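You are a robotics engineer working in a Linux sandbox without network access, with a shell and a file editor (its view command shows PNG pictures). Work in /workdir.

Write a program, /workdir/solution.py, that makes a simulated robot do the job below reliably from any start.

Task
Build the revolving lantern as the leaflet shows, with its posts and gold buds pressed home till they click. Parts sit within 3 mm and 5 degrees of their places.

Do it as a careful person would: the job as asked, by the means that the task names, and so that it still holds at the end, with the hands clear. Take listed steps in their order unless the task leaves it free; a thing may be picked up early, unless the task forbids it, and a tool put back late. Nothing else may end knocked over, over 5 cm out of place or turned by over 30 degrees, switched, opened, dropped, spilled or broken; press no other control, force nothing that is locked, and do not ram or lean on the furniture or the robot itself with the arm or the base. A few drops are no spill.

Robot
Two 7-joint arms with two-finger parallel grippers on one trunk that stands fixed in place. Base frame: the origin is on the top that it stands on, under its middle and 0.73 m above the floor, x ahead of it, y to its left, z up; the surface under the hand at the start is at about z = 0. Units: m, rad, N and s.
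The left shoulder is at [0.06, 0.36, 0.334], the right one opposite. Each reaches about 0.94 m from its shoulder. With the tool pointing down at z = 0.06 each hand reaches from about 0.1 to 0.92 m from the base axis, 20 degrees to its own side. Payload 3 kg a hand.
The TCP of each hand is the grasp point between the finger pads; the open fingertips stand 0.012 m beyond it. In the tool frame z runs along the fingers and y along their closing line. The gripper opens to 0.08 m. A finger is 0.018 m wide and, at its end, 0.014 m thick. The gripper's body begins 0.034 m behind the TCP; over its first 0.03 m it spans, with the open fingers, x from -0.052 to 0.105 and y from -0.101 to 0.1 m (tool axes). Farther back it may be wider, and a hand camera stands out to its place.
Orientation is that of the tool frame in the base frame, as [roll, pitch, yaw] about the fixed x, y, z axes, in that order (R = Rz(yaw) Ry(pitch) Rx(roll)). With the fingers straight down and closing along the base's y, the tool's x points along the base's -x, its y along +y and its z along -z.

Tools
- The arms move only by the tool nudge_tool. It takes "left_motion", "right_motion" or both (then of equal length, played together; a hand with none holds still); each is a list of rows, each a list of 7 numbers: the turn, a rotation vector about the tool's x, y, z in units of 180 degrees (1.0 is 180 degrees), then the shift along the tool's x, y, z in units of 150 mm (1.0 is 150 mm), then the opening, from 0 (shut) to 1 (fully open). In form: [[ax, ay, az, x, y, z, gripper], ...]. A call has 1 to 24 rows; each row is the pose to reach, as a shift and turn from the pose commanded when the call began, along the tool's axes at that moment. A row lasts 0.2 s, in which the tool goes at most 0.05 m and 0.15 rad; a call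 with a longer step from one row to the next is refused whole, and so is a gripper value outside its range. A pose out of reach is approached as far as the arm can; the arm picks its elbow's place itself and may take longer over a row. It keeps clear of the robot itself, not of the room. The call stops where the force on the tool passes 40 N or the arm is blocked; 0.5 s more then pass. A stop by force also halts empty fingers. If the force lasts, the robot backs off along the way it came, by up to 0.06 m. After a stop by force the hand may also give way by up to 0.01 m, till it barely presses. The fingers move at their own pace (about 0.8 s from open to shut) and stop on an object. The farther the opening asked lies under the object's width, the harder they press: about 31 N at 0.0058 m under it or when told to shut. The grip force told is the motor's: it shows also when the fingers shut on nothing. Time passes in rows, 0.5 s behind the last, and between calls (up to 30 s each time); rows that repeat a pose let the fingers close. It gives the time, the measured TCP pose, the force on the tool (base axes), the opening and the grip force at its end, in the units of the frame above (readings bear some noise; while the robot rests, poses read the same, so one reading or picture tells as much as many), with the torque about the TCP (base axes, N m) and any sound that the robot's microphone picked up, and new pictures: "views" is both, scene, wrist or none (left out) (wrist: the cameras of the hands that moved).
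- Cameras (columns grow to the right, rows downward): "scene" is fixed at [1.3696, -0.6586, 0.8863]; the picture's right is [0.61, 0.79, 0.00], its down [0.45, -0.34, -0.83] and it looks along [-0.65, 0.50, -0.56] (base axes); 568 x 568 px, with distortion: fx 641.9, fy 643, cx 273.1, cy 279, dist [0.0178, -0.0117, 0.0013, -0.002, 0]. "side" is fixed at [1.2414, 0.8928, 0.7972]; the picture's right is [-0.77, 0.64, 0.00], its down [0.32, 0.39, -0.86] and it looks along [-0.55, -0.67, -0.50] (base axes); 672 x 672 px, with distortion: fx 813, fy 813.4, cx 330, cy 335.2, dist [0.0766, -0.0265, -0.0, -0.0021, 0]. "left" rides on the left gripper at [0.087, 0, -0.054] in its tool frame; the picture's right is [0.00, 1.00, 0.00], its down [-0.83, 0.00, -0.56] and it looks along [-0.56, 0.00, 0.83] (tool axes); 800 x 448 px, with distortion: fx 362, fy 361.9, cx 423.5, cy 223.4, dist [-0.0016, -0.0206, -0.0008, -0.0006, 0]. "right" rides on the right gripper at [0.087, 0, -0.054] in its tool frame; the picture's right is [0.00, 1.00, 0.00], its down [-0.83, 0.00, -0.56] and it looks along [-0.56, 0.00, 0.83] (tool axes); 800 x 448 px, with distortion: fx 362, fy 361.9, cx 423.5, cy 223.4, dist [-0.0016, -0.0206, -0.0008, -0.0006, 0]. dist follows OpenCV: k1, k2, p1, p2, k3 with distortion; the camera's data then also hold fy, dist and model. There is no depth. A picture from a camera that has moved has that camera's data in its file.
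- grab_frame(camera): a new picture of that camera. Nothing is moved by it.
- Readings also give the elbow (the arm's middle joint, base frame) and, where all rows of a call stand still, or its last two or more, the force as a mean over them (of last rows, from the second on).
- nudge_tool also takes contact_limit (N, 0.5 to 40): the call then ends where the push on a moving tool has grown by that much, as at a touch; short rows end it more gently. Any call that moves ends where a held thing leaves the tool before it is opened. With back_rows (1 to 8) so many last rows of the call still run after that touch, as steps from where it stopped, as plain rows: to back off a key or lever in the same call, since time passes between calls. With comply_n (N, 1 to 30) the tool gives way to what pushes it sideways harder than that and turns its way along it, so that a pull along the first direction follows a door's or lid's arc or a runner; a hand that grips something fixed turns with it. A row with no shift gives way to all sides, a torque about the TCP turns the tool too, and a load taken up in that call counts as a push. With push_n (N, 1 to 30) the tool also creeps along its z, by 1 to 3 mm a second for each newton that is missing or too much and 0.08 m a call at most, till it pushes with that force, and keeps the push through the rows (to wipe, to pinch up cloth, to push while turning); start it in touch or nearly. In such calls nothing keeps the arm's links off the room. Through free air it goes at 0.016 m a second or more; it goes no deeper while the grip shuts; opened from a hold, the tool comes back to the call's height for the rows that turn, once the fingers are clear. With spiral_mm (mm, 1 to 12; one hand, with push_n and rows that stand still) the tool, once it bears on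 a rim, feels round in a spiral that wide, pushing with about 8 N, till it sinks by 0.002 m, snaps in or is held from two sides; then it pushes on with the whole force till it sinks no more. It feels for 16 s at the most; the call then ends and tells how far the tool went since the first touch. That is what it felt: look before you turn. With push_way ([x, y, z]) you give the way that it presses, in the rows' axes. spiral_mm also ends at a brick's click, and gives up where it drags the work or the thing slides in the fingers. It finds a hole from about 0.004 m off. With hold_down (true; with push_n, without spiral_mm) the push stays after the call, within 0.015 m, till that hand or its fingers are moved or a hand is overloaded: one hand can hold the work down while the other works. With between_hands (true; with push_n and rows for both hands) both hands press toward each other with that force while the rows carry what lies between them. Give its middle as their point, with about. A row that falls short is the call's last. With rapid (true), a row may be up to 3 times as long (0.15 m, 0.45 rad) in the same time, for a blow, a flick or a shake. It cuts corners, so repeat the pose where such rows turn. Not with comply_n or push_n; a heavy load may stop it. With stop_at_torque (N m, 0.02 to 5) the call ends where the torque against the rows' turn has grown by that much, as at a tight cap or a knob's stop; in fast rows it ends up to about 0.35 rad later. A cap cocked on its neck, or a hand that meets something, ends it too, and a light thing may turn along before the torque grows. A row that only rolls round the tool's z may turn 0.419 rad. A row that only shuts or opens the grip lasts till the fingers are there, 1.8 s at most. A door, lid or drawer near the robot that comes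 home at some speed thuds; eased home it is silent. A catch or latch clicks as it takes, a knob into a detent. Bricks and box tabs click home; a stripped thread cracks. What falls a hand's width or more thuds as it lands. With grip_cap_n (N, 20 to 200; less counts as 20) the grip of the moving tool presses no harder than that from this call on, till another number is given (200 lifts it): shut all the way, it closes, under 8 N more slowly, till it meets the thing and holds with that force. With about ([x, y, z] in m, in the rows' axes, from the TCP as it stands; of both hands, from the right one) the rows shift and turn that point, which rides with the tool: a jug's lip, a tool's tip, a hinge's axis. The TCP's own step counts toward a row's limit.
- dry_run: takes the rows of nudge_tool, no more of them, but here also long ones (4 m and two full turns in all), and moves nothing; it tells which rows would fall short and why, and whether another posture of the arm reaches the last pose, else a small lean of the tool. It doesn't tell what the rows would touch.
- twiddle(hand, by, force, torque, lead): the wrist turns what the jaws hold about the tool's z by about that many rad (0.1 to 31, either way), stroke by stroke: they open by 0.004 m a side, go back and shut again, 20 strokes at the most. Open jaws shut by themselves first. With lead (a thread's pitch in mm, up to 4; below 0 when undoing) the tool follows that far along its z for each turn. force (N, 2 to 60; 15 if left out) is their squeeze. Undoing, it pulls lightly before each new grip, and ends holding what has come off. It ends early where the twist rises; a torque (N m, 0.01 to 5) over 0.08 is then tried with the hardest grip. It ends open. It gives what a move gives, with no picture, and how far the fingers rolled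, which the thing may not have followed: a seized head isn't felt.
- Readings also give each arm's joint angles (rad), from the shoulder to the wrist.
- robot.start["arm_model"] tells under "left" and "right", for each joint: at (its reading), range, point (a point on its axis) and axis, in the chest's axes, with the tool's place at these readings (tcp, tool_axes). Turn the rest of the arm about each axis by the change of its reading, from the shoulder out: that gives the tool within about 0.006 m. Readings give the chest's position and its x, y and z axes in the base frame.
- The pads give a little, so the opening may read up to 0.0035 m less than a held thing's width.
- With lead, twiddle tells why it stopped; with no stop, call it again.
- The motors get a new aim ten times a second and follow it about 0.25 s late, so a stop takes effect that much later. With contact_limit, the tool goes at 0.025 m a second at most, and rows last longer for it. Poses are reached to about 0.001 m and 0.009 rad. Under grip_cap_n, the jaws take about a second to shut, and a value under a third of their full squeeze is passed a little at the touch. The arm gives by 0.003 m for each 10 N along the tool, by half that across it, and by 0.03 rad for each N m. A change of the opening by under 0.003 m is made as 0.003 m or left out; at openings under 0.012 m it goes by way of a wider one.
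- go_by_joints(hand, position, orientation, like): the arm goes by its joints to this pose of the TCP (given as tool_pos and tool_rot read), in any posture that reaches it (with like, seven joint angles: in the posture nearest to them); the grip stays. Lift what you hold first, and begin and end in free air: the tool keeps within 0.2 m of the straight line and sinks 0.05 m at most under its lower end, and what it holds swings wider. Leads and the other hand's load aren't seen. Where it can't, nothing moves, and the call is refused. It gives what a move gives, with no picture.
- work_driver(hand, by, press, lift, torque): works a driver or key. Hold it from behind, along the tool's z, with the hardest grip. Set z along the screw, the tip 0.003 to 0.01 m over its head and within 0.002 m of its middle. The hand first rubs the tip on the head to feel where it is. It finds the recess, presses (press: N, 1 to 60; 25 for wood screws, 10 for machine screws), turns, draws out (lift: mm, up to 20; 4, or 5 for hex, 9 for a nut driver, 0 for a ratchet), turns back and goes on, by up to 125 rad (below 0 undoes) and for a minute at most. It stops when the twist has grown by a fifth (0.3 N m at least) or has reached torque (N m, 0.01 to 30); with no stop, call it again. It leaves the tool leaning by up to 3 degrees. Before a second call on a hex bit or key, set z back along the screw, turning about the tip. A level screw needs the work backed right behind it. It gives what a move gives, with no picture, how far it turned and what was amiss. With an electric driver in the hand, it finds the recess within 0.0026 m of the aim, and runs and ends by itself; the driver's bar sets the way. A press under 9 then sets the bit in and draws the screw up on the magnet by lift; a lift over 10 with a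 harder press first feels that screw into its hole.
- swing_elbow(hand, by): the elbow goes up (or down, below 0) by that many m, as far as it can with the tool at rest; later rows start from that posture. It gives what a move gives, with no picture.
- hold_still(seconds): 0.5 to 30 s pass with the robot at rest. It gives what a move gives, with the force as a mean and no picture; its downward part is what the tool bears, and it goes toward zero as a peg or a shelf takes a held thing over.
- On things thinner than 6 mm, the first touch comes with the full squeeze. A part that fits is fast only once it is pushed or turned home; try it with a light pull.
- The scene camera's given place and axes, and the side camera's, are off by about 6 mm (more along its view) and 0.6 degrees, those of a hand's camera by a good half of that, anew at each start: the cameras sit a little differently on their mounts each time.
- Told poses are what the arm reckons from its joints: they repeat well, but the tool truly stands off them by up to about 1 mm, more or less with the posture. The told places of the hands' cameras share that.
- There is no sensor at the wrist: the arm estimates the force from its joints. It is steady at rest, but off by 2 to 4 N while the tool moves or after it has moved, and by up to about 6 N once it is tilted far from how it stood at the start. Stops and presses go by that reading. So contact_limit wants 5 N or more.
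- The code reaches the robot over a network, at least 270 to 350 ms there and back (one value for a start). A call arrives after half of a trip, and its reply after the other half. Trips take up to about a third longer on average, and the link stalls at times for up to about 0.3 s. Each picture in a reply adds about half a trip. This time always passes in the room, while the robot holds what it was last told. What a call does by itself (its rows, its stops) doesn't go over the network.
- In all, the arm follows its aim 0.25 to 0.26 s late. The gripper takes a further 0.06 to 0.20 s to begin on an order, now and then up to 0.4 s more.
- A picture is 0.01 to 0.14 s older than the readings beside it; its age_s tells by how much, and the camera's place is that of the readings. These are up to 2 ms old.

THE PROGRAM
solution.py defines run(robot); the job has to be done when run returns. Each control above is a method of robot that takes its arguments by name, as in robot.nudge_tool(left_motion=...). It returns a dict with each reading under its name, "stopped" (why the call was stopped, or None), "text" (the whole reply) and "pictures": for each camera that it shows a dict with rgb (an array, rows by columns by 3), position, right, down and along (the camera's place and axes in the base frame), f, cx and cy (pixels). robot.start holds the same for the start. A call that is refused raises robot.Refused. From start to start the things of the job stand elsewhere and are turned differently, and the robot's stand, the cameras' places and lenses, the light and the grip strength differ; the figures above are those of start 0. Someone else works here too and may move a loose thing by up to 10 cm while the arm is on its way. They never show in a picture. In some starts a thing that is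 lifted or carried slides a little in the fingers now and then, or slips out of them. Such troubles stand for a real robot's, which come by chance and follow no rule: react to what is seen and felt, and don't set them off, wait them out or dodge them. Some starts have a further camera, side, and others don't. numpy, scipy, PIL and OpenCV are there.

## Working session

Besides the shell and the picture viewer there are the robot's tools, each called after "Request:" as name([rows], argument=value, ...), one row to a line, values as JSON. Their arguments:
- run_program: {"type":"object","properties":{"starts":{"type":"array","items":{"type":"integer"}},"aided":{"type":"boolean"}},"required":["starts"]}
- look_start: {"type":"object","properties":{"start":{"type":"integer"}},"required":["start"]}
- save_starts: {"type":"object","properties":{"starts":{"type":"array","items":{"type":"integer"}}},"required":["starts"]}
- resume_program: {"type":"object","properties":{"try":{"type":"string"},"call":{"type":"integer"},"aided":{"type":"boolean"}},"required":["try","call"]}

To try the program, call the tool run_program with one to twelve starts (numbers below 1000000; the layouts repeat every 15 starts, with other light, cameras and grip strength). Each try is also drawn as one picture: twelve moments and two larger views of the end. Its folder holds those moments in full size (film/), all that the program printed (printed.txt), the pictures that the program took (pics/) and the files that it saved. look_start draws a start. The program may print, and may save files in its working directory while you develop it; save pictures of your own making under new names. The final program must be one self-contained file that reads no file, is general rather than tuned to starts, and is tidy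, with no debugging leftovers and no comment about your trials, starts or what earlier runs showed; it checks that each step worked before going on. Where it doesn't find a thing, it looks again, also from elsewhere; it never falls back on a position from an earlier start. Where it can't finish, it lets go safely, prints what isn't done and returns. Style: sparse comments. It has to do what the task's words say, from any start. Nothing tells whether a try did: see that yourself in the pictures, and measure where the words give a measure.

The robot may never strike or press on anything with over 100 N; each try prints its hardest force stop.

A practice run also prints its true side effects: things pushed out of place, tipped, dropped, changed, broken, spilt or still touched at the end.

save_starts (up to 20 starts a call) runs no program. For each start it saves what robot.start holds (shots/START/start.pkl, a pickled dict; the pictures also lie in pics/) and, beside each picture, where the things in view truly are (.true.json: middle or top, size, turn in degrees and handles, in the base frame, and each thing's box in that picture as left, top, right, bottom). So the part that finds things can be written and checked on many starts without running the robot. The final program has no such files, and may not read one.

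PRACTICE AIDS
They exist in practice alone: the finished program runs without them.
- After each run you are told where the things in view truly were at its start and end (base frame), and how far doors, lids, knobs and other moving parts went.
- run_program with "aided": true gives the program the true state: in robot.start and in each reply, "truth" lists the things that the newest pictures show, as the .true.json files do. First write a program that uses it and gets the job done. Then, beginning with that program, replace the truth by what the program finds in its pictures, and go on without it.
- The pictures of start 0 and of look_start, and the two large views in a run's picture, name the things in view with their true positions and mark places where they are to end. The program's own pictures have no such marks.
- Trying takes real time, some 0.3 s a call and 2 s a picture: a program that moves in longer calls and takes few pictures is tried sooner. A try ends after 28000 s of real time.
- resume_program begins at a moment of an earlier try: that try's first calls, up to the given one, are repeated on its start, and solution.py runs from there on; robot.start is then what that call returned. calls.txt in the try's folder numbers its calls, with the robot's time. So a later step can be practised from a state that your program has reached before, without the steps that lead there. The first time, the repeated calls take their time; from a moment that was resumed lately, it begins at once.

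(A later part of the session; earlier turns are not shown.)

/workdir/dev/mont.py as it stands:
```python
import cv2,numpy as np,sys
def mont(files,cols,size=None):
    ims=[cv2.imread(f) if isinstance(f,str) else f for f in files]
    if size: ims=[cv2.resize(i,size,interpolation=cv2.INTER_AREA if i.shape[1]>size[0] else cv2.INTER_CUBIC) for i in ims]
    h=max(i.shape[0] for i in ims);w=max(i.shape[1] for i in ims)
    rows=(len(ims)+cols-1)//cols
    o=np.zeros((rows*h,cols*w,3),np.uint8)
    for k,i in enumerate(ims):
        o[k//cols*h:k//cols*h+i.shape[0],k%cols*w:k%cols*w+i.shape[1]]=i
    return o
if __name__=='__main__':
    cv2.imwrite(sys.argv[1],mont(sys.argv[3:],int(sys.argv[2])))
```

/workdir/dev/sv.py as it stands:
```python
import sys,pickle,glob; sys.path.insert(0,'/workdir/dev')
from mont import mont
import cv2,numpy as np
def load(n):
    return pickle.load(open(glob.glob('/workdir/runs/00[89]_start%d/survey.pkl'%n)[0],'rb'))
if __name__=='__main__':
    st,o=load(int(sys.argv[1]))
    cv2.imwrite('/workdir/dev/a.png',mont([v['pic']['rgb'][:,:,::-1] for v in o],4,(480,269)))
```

Request:
run_program(starts=[16,31,46,61,76,91,106,121], aided=true)

```text
start 16: the program ran to its end; ended at 353 s after 214 calls; force stops 0; side effects: none; picture: runs/014_start16/film.png
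truly, at the start (base frame, m): pivot lamp middle [0.613, -0.076, 0.068], turned -132.0 degrees; fish drum middle [0.454, 0.211, 0.065], turned -170.0 degrees; yellow screen middle [0.41, -0.317, 0.086], turned -180.0 degrees; yellow screen middle [0.41, -0.207, 0.086], turned -180.0 degrees; pink screen middle [0.41, -0.262, 0.086], turned -180.0 degrees; pink screen middle [0.41, -0.152, 0.086], turned -180.0 degrees; lantern top frame middle [0.42, 0.385, 0.029], turned 90.0 degrees; lantern post middle [0.55, -0.32, 0.102], turned 90.0 degrees; lantern post middle [0.55, -0.265, 0.102], turned 90.0 degrees; lantern post middle [0.55, -0.21, 0.102], turned 90.0 degrees; lantern post middle [0.55, -0.155, 0.102], turned 90.0 degrees; gold bud middle [0.529, 0.452, 0.023], turned -40.0 degrees; gold bud middle [0.593, 0.109, 0.023], turned 167.0 degrees; gold bud middle [0.334, 0.272, 0.023], turned 153.0 degrees; gold bud middle [0.574, 0.301, 0.023], turned 29.0 degrees; lantern base middle [0.475, 0.055, 0.03], turned 90.0 degrees
truly, at the end (base frame, m): pivot lamp middle [0.475, 0.055, 0.096], turned -131.0 degrees; fish drum middle [0.475, 0.055, 0.123], turned 99.0 degrees; yellow screen middle [0.543, 0.055, 0.11], turned -90.0 degrees; yellow screen middle [0.407, 0.055, 0.11], turned -90.0 degrees; pink screen middle [0.475, -0.013, 0.11], turned -180.0 degrees; pink screen middle [0.475, 0.123, 0.11], turned 180.0 degrees; lantern top frame middle [0.475, 0.056, 0.199], turned 90.0 degrees; lantern post middle [0.543, -0.013, 0.114], turned 90.0 degrees; lantern post middle [0.407, -0.013, 0.114], turned 90.0 degrees; lantern post middle [0.543, 0.123, 0.114], turned 90.0 degrees; lantern post middle [0.407, 0.123, 0.114], turned 90.0 degrees;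 gold bud middle [0.529, 0.452, 0.023], turned -40.0 degrees; gold bud middle [0.593, 0.109, 0.023], turned 167.0 degrees; gold bud middle [0.334, 0.272, 0.023], turned 153.0 degrees; gold bud middle [0.574, 0.301, 0.023], turned 29.0 degrees; lantern base middle [0.475, 0.055, 0.03], turned 90.0 degrees
carry drum [ 0.  0. -5.] 99.0 0 0.015 33.8
down drum [ 0.  0. -5.] 99.0 0 0.015 33.4

start 31: the program ran to its end; ended at 339 s after 210 calls; force stops 0; side effects: none; picture: runs/014_start31/film.png
truly, at the start (base frame, m): pivot lamp middle [0.613, -0.076, 0.068], turned -132.0 degrees; fish drum middle [0.454, 0.211, 0.065], turned -170.0 degrees; yellow screen middle [0.41, -0.317, 0.086], turned -180.0 degrees; yellow screen middle [0.41, -0.207, 0.086], turned -180.0 degrees; pink screen middle [0.41, -0.262, 0.086], turned -180.0 degrees; pink screen middle [0.41, -0.152, 0.086], turned -180.0 degrees; lantern top frame middle [0.42, 0.385, 0.029], turned 90.0 degrees; lantern post middle [0.55, -0.32, 0.102], turned 90.0 degrees; lantern post middle [0.55, -0.265, 0.102], turned 90.0 degrees; lantern post middle [0.55, -0.21, 0.102], turned 90.0 degrees; lantern post middle [0.55, -0.155, 0.102], turned 90.0 degrees; gold bud middle [0.528, 0.452, 0.023], turned -40.0 degrees; gold bud middle [0.593, 0.109, 0.023], turned 167.0 degrees; gold bud middle [0.334, 0.272, 0.023], turned 153.0 degrees; gold bud middle [0.574, 0.301, 0.023], turned 29.0 degrees; lantern base middle [0.475, 0.055, 0.03], turned 90.0 degrees
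truly, at the end (base frame, m): pivot lamp middle [0.476, 0.055, 0.096], turned -131.0 degrees; fish drum middle [0.476, 0.054, 0.123], turned 100.0 degrees; yellow screen middle [0.543, 0.055, 0.11], turned -90.0 degrees; yellow screen middle [0.408, 0.055, 0.11], turned -90.0 degrees; pink screen middle [0.475, -0.013, 0.11], turned -180.0 degrees; pink screen middle [0.475, 0.123, 0.11], turned -180.0 degrees; lantern top frame middle [0.475, 0.055, 0.199], turned 90.0 degrees; lantern post middle [0.543, -0.013, 0.114], turned 90.0 degrees; lantern post middle [0.407, -0.013, 0.114], turned 90.0 degrees; lantern post middle [0.543, 0.123, 0.114], turned 90.0 degrees; lantern post middle [0.407, 0.123, 0.114], turned 90.0 degrees; gold bud middle [0.528, 0.452, 0.023], turned -40.0 degrees; gold bud middle [0.593, 0.109, 0.023], turned 167.0 degrees; gold bud middle [0.334, 0.272, 0.023], turned 153.0 degrees; gold bud middle [0.574, 0.301, 0.023], turned 29.0 degrees; lantern base middle [0.475, 0.055, 0.03], turned 90.0 degrees

start 46: the program ran to its end; ended at 350 s after 213 calls; force stops 0; side effects: none; picture: runs/014_start46/film.png
truly, at the start (base frame, m): pivot lamp middle [0.613, -0.076, 0.068], turned -132.0 degrees; fish drum middle [0.454, 0.211, 0.065], turned -170.0 degrees; yellow screen middle [0.41, -0.317, 0.086], turned -180.0 degrees; yellow screen middle [0.41, -0.207, 0.086], turned -180.0 degrees; pink screen middle [0.41, -0.262, 0.086], turned -180.0 degrees; pink screen middle [0.41, -0.152, 0.086], turned -180.0 degrees; lantern top frame middle [0.42, 0.385, 0.029], turned 90.0 degrees; lantern post middle [0.55, -0.32, 0.102], turned 90.0 degrees; lantern post middle [0.55, -0.265, 0.102], turned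 90.0 degrees; lantern post middle [0.55, -0.21, 0.102], turned 90.0 degrees; lantern post middle [0.55, -0.155, 0.102], turned 90.0 degrees; gold bud middle [0.528, 0.452, 0.023], turned -40.0 degrees; gold bud middle [0.593, 0.109, 0.023], turned 167.0 degrees; gold bud middle [0.334, 0.272, 0.023], turned 153.0 degrees; gold bud middle [0.574, 0.301, 0.023], turned 29.0 degrees; lantern base middle [0.475, 0.055, 0.03], turned 90.0 degrees
truly, at the end (base frame, m): pivot lamp middle [0.475, 0.055, 0.096], turned -131.0 degrees; fish drum middle [0.475, 0.055, 0.123], turned 100.0 degrees; yellow screen middle [0.543, 0.055, 0.11], turned -90.0 degrees; yellow screen middle [0.407, 0.056, 0.11], turned -90.0 degrees; pink screen middle [0.474, -0.013, 0.11], turned 180.0 degrees; pink screen middle [0.474, 0.123, 0.11], turned 180.0 degrees; lantern top frame middle [0.475, 0.055, 0.199], turned 90.0 degrees; lantern post middle [0.542, -0.013, 0.114], turned 90.0 degrees; lantern post middle [0.406, -0.013, 0.114], turned 90.0 degrees; lantern post middle [0.542, 0.123, 0.114], turned 90.0 degrees; lantern post middle [0.406, 0.123, 0.114], turned 90.0 degrees; gold bud middle [0.528, 0.452, 0.023], turned -40.0 degrees; gold bud middle [0.593, 0.109, 0.023], turned 167.0 degrees; gold bud middle [0.334, 0.272, 0.023], turned 153.0 degrees; gold bud middle [0.574, 0.301, 0.023], turned 29.0 degrees; lantern base middle [0.474, 0.055, 0.03], turned 90.0 degrees

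start 61: the program ran to its end; ended at 345 s after 210 calls; force stops 0; side effects: none; picture: runs/014_start61/film.png
truly, at the start (base frame, m): pivot lamp middle [0.613, -0.076, 0.068], turned -132.0 degrees; fish drum middle [0.454, 0.211, 0.065], turned -170.0 degrees; yellow screen middle [0.41, -0.317, 0.086], turned -180.0 degrees; yellow screen middle [0.41, -0.207, 0.086], turned -180.0 degrees; pink screen middle [0.41, -0.262, 0.086], turned -180.0 degrees; pink screen middle [0.41, -0.152, 0.086], turned -180.0 degrees; lantern top frame middle [0.42, 0.385, 0.029], turned 90.0 degrees; lantern post middle [0.55, -0.32, 0.102], turned 90.0 degrees; lantern post middle [0.55, -0.265, 0.102], turned 90.0 degrees; lantern post middle [0.55, -0.21, 0.102], turned 90.0 degrees; lantern post middle [0.55, -0.155, 0.102], turned 90.0 degrees; gold bud middle [0.529, 0.452, 0.023], turned -40.0 degrees; gold bud middle [0.593, 0.109, 0.023], turned 167.0 degrees; gold bud middle [0.334, 0.272, 0.023], turned 153.0 degrees; gold bud middle [0.574, 0.301, 0.023], turned 29.0 degrees; lantern base middle [0.475, 0.055, 0.03], turned 90.0 degrees
truly, at the end (base frame, m): pivot lamp middle [0.475, 0.055, 0.096], turned -132.0 degrees; fish drum middle [0.475, 0.055, 0.123], turned 100.0 degrees; yellow screen middle [0.543, 0.055, 0.11], turned -90.0 degrees; yellow screen middle [0.407, 0.055, 0.11], turned -90.0 degrees; pink screen middle [0.475, -0.013, 0.11], turned 180.0 degrees; pink screen middle [0.475, 0.123, 0.11], turned 180.0 degrees; lantern top frame middle [0.475, 0.054, 0.199], turned 90.0 degrees; lantern post middle [0.543, -0.013, 0.114], turned 90.0 degrees; lantern post middle [0.407, -0.013, 0.114], turned 90.0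 degrees; lantern post middle [0.543, 0.123, 0.114], turned 90.0 degrees; lantern post middle [0.407, 0.123, 0.114], turned 90.0 degrees; gold bud middle [0.529, 0.452, 0.023], turned -40.0 degrees; gold bud middle [0.593, 0.109, 0.023], turned 167.0 degrees; gold bud middle [0.334, 0.272, 0.023], turned 153.0 degrees; gold bud middle [0.574, 0.301, 0.023], turned 29.0 degrees; lantern base middle [0.475, 0.055, 0.03], turned 90.0 degrees

start 76: the program ran to its end; ended at 357 s after 210 calls; force stops 0; side effects: none; picture: runs/014_start76/film.png
truly, at the start (base frame, m): pivot lamp middle [0.613, -0.076, 0.068], turned -132.0 degrees; fish drum middle [0.454, 0.211, 0.065], turned -170.0 degrees; yellow screen middle [0.41, -0.317, 0.086], turned -180.0 degrees; yellow screen middle [0.41, -0.207, 0.086], turned -180.0 degrees; pink screen middle [0.41, -0.262, 0.086], turned -180.0 degrees; pink screen middle [0.41, -0.152, 0.086], turned -180.0 degrees; lantern top frame middle [0.42, 0.385, 0.029], turned 90.0 degrees; lantern post middle [0.55, -0.32, 0.102], turned 90.0 degrees; lantern post middle [0.55, -0.265, 0.102], turned 90.0 degrees; lantern post middle [0.55, -0.21, 0.102], turned 90.0 degrees; lantern post middle [0.55, -0.155, 0.102], turned 90.0 degrees; gold bud middle [0.529, 0.452, 0.023], turned -40.0 degrees; gold bud middle [0.593, 0.109, 0.023], turned 167.0 degrees; gold bud middle [0.334, 0.272, 0.023], turned 153.0 degrees; gold bud middle [0.574, 0.301, 0.023], turned 29.0 degrees; lantern base middle [0.475, 0.055, 0.03], turned 90.0 degrees
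truly, at the end (base frame, m): pivot lamp middle [0.475, 0.055, 0.096], turned -131.0 degrees; fish drum middle [0.475, 0.056, 0.123], turned 100.0 degrees; yellow screen middle [0.543, 0.055, 0.11], turned -90.0 degrees; yellow screen middle [0.407, 0.055, 0.11], turned -90.0 degrees; pink screen middle [0.476, -0.013, 0.11], turned -180.0 degrees; pink screen middle [0.475, 0.123, 0.11], turned -180.0 degrees; lantern top frame middle [0.476, 0.056, 0.199], turned 90.0 degrees; lantern post middle [0.543, -0.013, 0.114], turned 90.0 degrees; lantern post middle [0.407, -0.013, 0.114], turned 90.0 degrees; lantern post middle [0.543, 0.123, 0.114], turned 90.0 degrees; lantern post middle [0.407, 0.123, 0.114], turned 90.0 degrees; gold bud middle [0.529, 0.452, 0.023], turned -40.0 degrees; gold bud middle [0.593, 0.109, 0.023], turned 167.0 degrees; gold bud middle [0.334, 0.272, 0.023], turned 153.0 degrees; gold bud middle [0.574, 0.301, 0.023], turned 29.0 degrees; lantern base middle [0.475, 0.055, 0.03], turned 90.0 degrees

start 91: the program ran to its end; ended at 356 s after 210 calls; force stops 0; side effects: none; picture: runs/014_start91/film.png
truly, at the start (base frame, m): pivot lamp middle [0.613, -0.076, 0.068], turned -132.0 degrees; fish drum middle [0.454, 0.211, 0.065], turned -170.0 degrees; yellow screen middle [0.41, -0.317, 0.086], turned -180.0 degrees; yellow screen middle [0.41, -0.207, 0.086], turned -180.0 degrees; pink screen middle [0.41, -0.262, 0.086], turned -180.0 degrees; pink screen middle [0.41, -0.152, 0.086], turned -180.0 degrees; lantern top frame middle [0.42, 0.385, 0.029], turned 90.0 degrees; lantern post middle [0.55, -0.32, 0.102], turned 90.0 degrees; lantern post middle [0.55, -0.265, 0.102], turned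 90.0 degrees; lantern post middle [0.55, -0.21, 0.102], turned 90.0 degrees; lantern post middle [0.55, -0.155, 0.102], turned 90.0 degrees; gold bud middle [0.529, 0.452, 0.023], turned -40.0 degrees; gold bud middle [0.593, 0.109, 0.023], turned 167.0 degrees; gold bud middle [0.334, 0.272, 0.023], turned 153.0 degrees; gold bud middle [0.574, 0.301, 0.023], turned 29.0 degrees; lantern base middle [0.475, 0.055, 0.03], turned 90.0 degrees
truly, at the end (base frame, m): pivot lamp middle [0.475, 0.055, 0.096], turned -131.0 degrees; fish drum middle [0.475, 0.054, 0.123], turned 100.0 degrees; yellow screen middle [0.543, 0.055, 0.11], turned -90.0 degrees; yellow screen middle [0.406, 0.055, 0.11], turned -90.0 degrees; pink screen middle [0.476, -0.013, 0.11], turned -180.0 degrees; pink screen middle [0.475, 0.123, 0.11], turned -180.0 degrees; lantern top frame middle [0.475, 0.055, 0.199], turned 90.0 degrees; lantern post middle [0.543, -0.013, 0.114], turned 90.0 degrees; lantern post middle [0.407, -0.013, 0.114], turned 90.0 degrees; lantern post middle [0.543, 0.123, 0.114], turned 90.0 degrees; lantern post middle [0.407, 0.123, 0.114], turned 90.0 degrees; gold bud middle [0.529, 0.452, 0.023], turned -40.0 degrees; gold bud middle [0.593, 0.109, 0.023], turned 167.0 degrees; gold bud middle [0.334, 0.272, 0.023], turned 153.0 degrees; gold bud middle [0.574, 0.301, 0.023], turned 29.0 degrees; lantern base middle [0.475, 0.055, 0.03], turned 90.0 degrees

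start 106: the program ran to its end; ended at 345 s after 219 calls; force stops 0; side effects: none; picture: runs/014_start106/film.png
truly, at the start (base frame, m): pivot lamp middle [0.613, -0.076, 0.068], turned -132.0 degrees; fish drum middle [0.454, 0.211, 0.065], turned -170.0 degrees; yellow screen middle [0.41, -0.317, 0.086], turned -180.0 degrees; yellow screen middle [0.41, -0.207, 0.086], turned -180.0 degrees; pink screen middle [0.41, -0.262, 0.086], turned -180.0 degrees; pink screen middle [0.41, -0.152, 0.086], turned -180.0 degrees; lantern top frame middle [0.42, 0.385, 0.029], turned 90.0 degrees; lantern post middle [0.55, -0.32, 0.102], turned 90.0 degrees; lantern post middle [0.55, -0.265, 0.102], turned 90.0 degrees; lantern post middle [0.55, -0.21, 0.102], turned 90.0 degrees; lantern post middle [0.55, -0.155, 0.102], turned 90.0 degrees; gold bud middle [0.529, 0.452, 0.023], turned -40.0 degrees; gold bud middle [0.593, 0.109, 0.023], turned 167.0 degrees; gold bud middle [0.334, 0.272, 0.023], turned 153.0 degrees; gold bud middle [0.574, 0.301, 0.023], turned 29.0 degrees; lantern base middle [0.475, 0.055, 0.03], turned 90.0 degrees
truly, at the end (base frame, m): pivot lamp middle [0.475, 0.055, 0.096], turned -131.0 degrees; fish drum middle [0.475, 0.055, 0.123], turned 99.0 degrees; yellow screen middle [0.543, 0.055, 0.11], turned -90.0 degrees; yellow screen middle [0.407, 0.055, 0.11], turned -90.0 degrees; pink screen middle [0.475, -0.013, 0.11], turned 180.0 degrees; pink screen middle [0.474, 0.123, 0.11], turned 180.0 degrees; lantern top frame middle [0.475, 0.055, 0.199], turned 90.0 degrees; lantern post middle [0.543, -0.013, 0.114], turned 90.0 degrees; lantern post middle [0.407, -0.013, 0.114], turned 90.0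 degrees; lantern post middle [0.543, 0.123, 0.114], turned 90.0 degrees; lantern post middle [0.407, 0.123, 0.114], turned 90.0 degrees; gold bud middle [0.529, 0.452, 0.023], turned -40.0 degrees; gold bud middle [0.593, 0.109, 0.023], turned 167.0 degrees; gold bud middle [0.334, 0.272, 0.023], turned 153.0 degrees; gold bud middle [0.574, 0.301, 0.023], turned 29.0 degrees; lantern base middle [0.475, 0.055, 0.03], turned 90.0 degrees
pre drum [57. 31.  0.] -169.0 0 0.04 0.1
carry drum [ 0.  1. -5.] 100.0 0 0.0147 41.4
down drum [ 0.  0. -5.] 99.0 0 0.0147 41.4

start 121: the program ran to its end; ended at 345 s after 213 calls; force stops 0; side effects: none; picture: runs/014_start121/film.png
truly, at the start (base frame, m): pivot lamp middle [0.613, -0.076, 0.068], turned -132.0 degrees; fish drum middle [0.454, 0.211, 0.065], turned -170.0 degrees; yellow screen middle [0.41, -0.317, 0.086], turned -180.0 degrees; yellow screen middle [0.41, -0.207, 0.086], turned -180.0 degrees; pink screen middle [0.41, -0.262, 0.086], turned -180.0 degrees; pink screen middle [0.41, -0.152, 0.086], turned -180.0 degrees; lantern top frame middle [0.42, 0.385, 0.029], turned 90.0 degrees; lantern post middle [0.55, -0.32, 0.102], turned 90.0 degrees; lantern post middle [0.55, -0.265, 0.102], turned 90.0 degrees; lantern post middle [0.55, -0.21, 0.102], turned 90.0 degrees; lantern post middle [0.55, -0.155, 0.102], turned 90.0 degrees; gold bud middle [0.528, 0.452, 0.023], turned -40.0 degrees; gold bud middle [0.593, 0.109, 0.023], turned 167.0 degrees; gold bud middle [0.334, 0.272, 0.023], turned 153.0 degrees; gold bud middle [0.574, 0.301, 0.023], turned 29.0 degrees; lantern base middle [0.475, 0.055, 0.03], turned 90.0 degrees
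truly, at the end (base frame, m): pivot lamp middle [0.475, 0.055, 0.096], turned -131.0 degrees; fish drum middle [0.475, 0.054, 0.123], turned 100.0 degrees; yellow screen middle [0.543, 0.055, 0.11], turned -90.0 degrees; yellow screen middle [0.407, 0.055, 0.11], turned -90.0 degrees; pink screen middle [0.475, -0.013, 0.11], turned 180.0 degrees; pink screen middle [0.476, 0.123, 0.11], turned 180.0 degrees; lantern top frame middle [0.475, 0.054, 0.199], turned 90.0 degrees; lantern post middle [0.543, -0.013, 0.114], turned 90.0 degrees; lantern post middle [0.407, -0.013, 0.114], turned 90.0 degrees; lantern post middle [0.543, 0.123, 0.114], turned 90.0 degrees; lantern post middle [0.407, 0.123, 0.114], turned 90.0 degrees; gold bud middle [0.528, 0.452, 0.023], turned -40.0 degrees; gold bud middle [0.593, 0.109, 0.023], turned 167.0 degrees; gold bud middle [0.334, 0.272, 0.023], turned 153.0 degrees; gold bud middle [0.574, 0.301, 0.023], turned 29.0 degrees; lantern base middle [0.475, 0.055, 0.03], turned 90.0 degrees
down drum [ 0.  0. -3.] 100.0 0 0.0148 40.3
```

```bash
cd /workdir
tail -qn1 runs/014*/log.txt | tr '\n' ' '; grep -h drum runs/014_start{16,106,121}/log.txt; rm -rf runs/014*/pics; ls runs/014_start16
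```

```text
grip 0.0 grip 0.1 grip 0.1 grip 0.0 grip 0.0 grip 0.1 grip 0.0 grip 0.0 pre drum [0. 0. 0.] -170.0 0 0.04 0.1
grip drum [-1.  0.  0.] -171.0 0 0.0154 33.4
lift0 drum [-1.  0. -0.] -171.0 0 0.0152 33.8
lift drum [-1.  0. -1.] -171.0 0 0.0152 33.9
carry drum [ 0.  0. -5.] 99.0 0 0.015 33.8
down drum [ 0.  0. -5.] 99.0 0 0.015 33.4
end drum [0. 0. 0.] 99.0 0 0.04 0.1
pre drum [57. 31.  0.] -169.0 0 0.04 0.1
pre drum [0. 0. 0.] -169.0 0 0.04 0.1
grip drum [-1.  0.  0.] -169.0 0 0.015 40.8
lift0 drum [-1.  0. -1.] -169.0 0 0.015 41.4
lift drum [-1.  1. -0.] -169.0 0 0.015 40.9
carry drum [ 0.  1. -5.] 100.0 0 0.0147 41.4
down drum [ 0.  0. -5.] 99.0 0 0.0147 41.4
end drum [0. 0. 0.] 99.0 0 0.0396 0.1
pre drum [0. 0. 0.] -170.0 0 0.04 0.1
grip drum [0. 0. 0.] -170.0 0 0.0148 40.3
lift0 drum [ 0.  0. -0.] -170.0 0 0.0148 40.1
lift drum [ 0.  0. -0.] -170.0 0 0.0148 39.9
carry drum [ 0.  0. -0.] 100.0 0 0.0148 40.3
down drum [ 0.  0. -3.] 100.0 0 0.0148 40.3
end drum [ 0. -1.  0.] 100.0 1 0.0398 0.1
calls.txt
film
film.png
log.txt
printed.txt
slid_176.pkl
slid_176.png
solution.py
```

```bash
cd /workdir && python3 - <<'E'
import sys; sys.path.insert(0,'dev')
from sv import *
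ims=[]
for n in range(15):
    st,o=load(n); ims+=[o[2]['pic']['rgb'][:,100:750,::-1],o[12]['pic']['rgb'][:,100:750,::-1]]
cv2.imwrite('dev/a.png',mont(ims,6,(325,224)))
E
```

```text
(no output)
```

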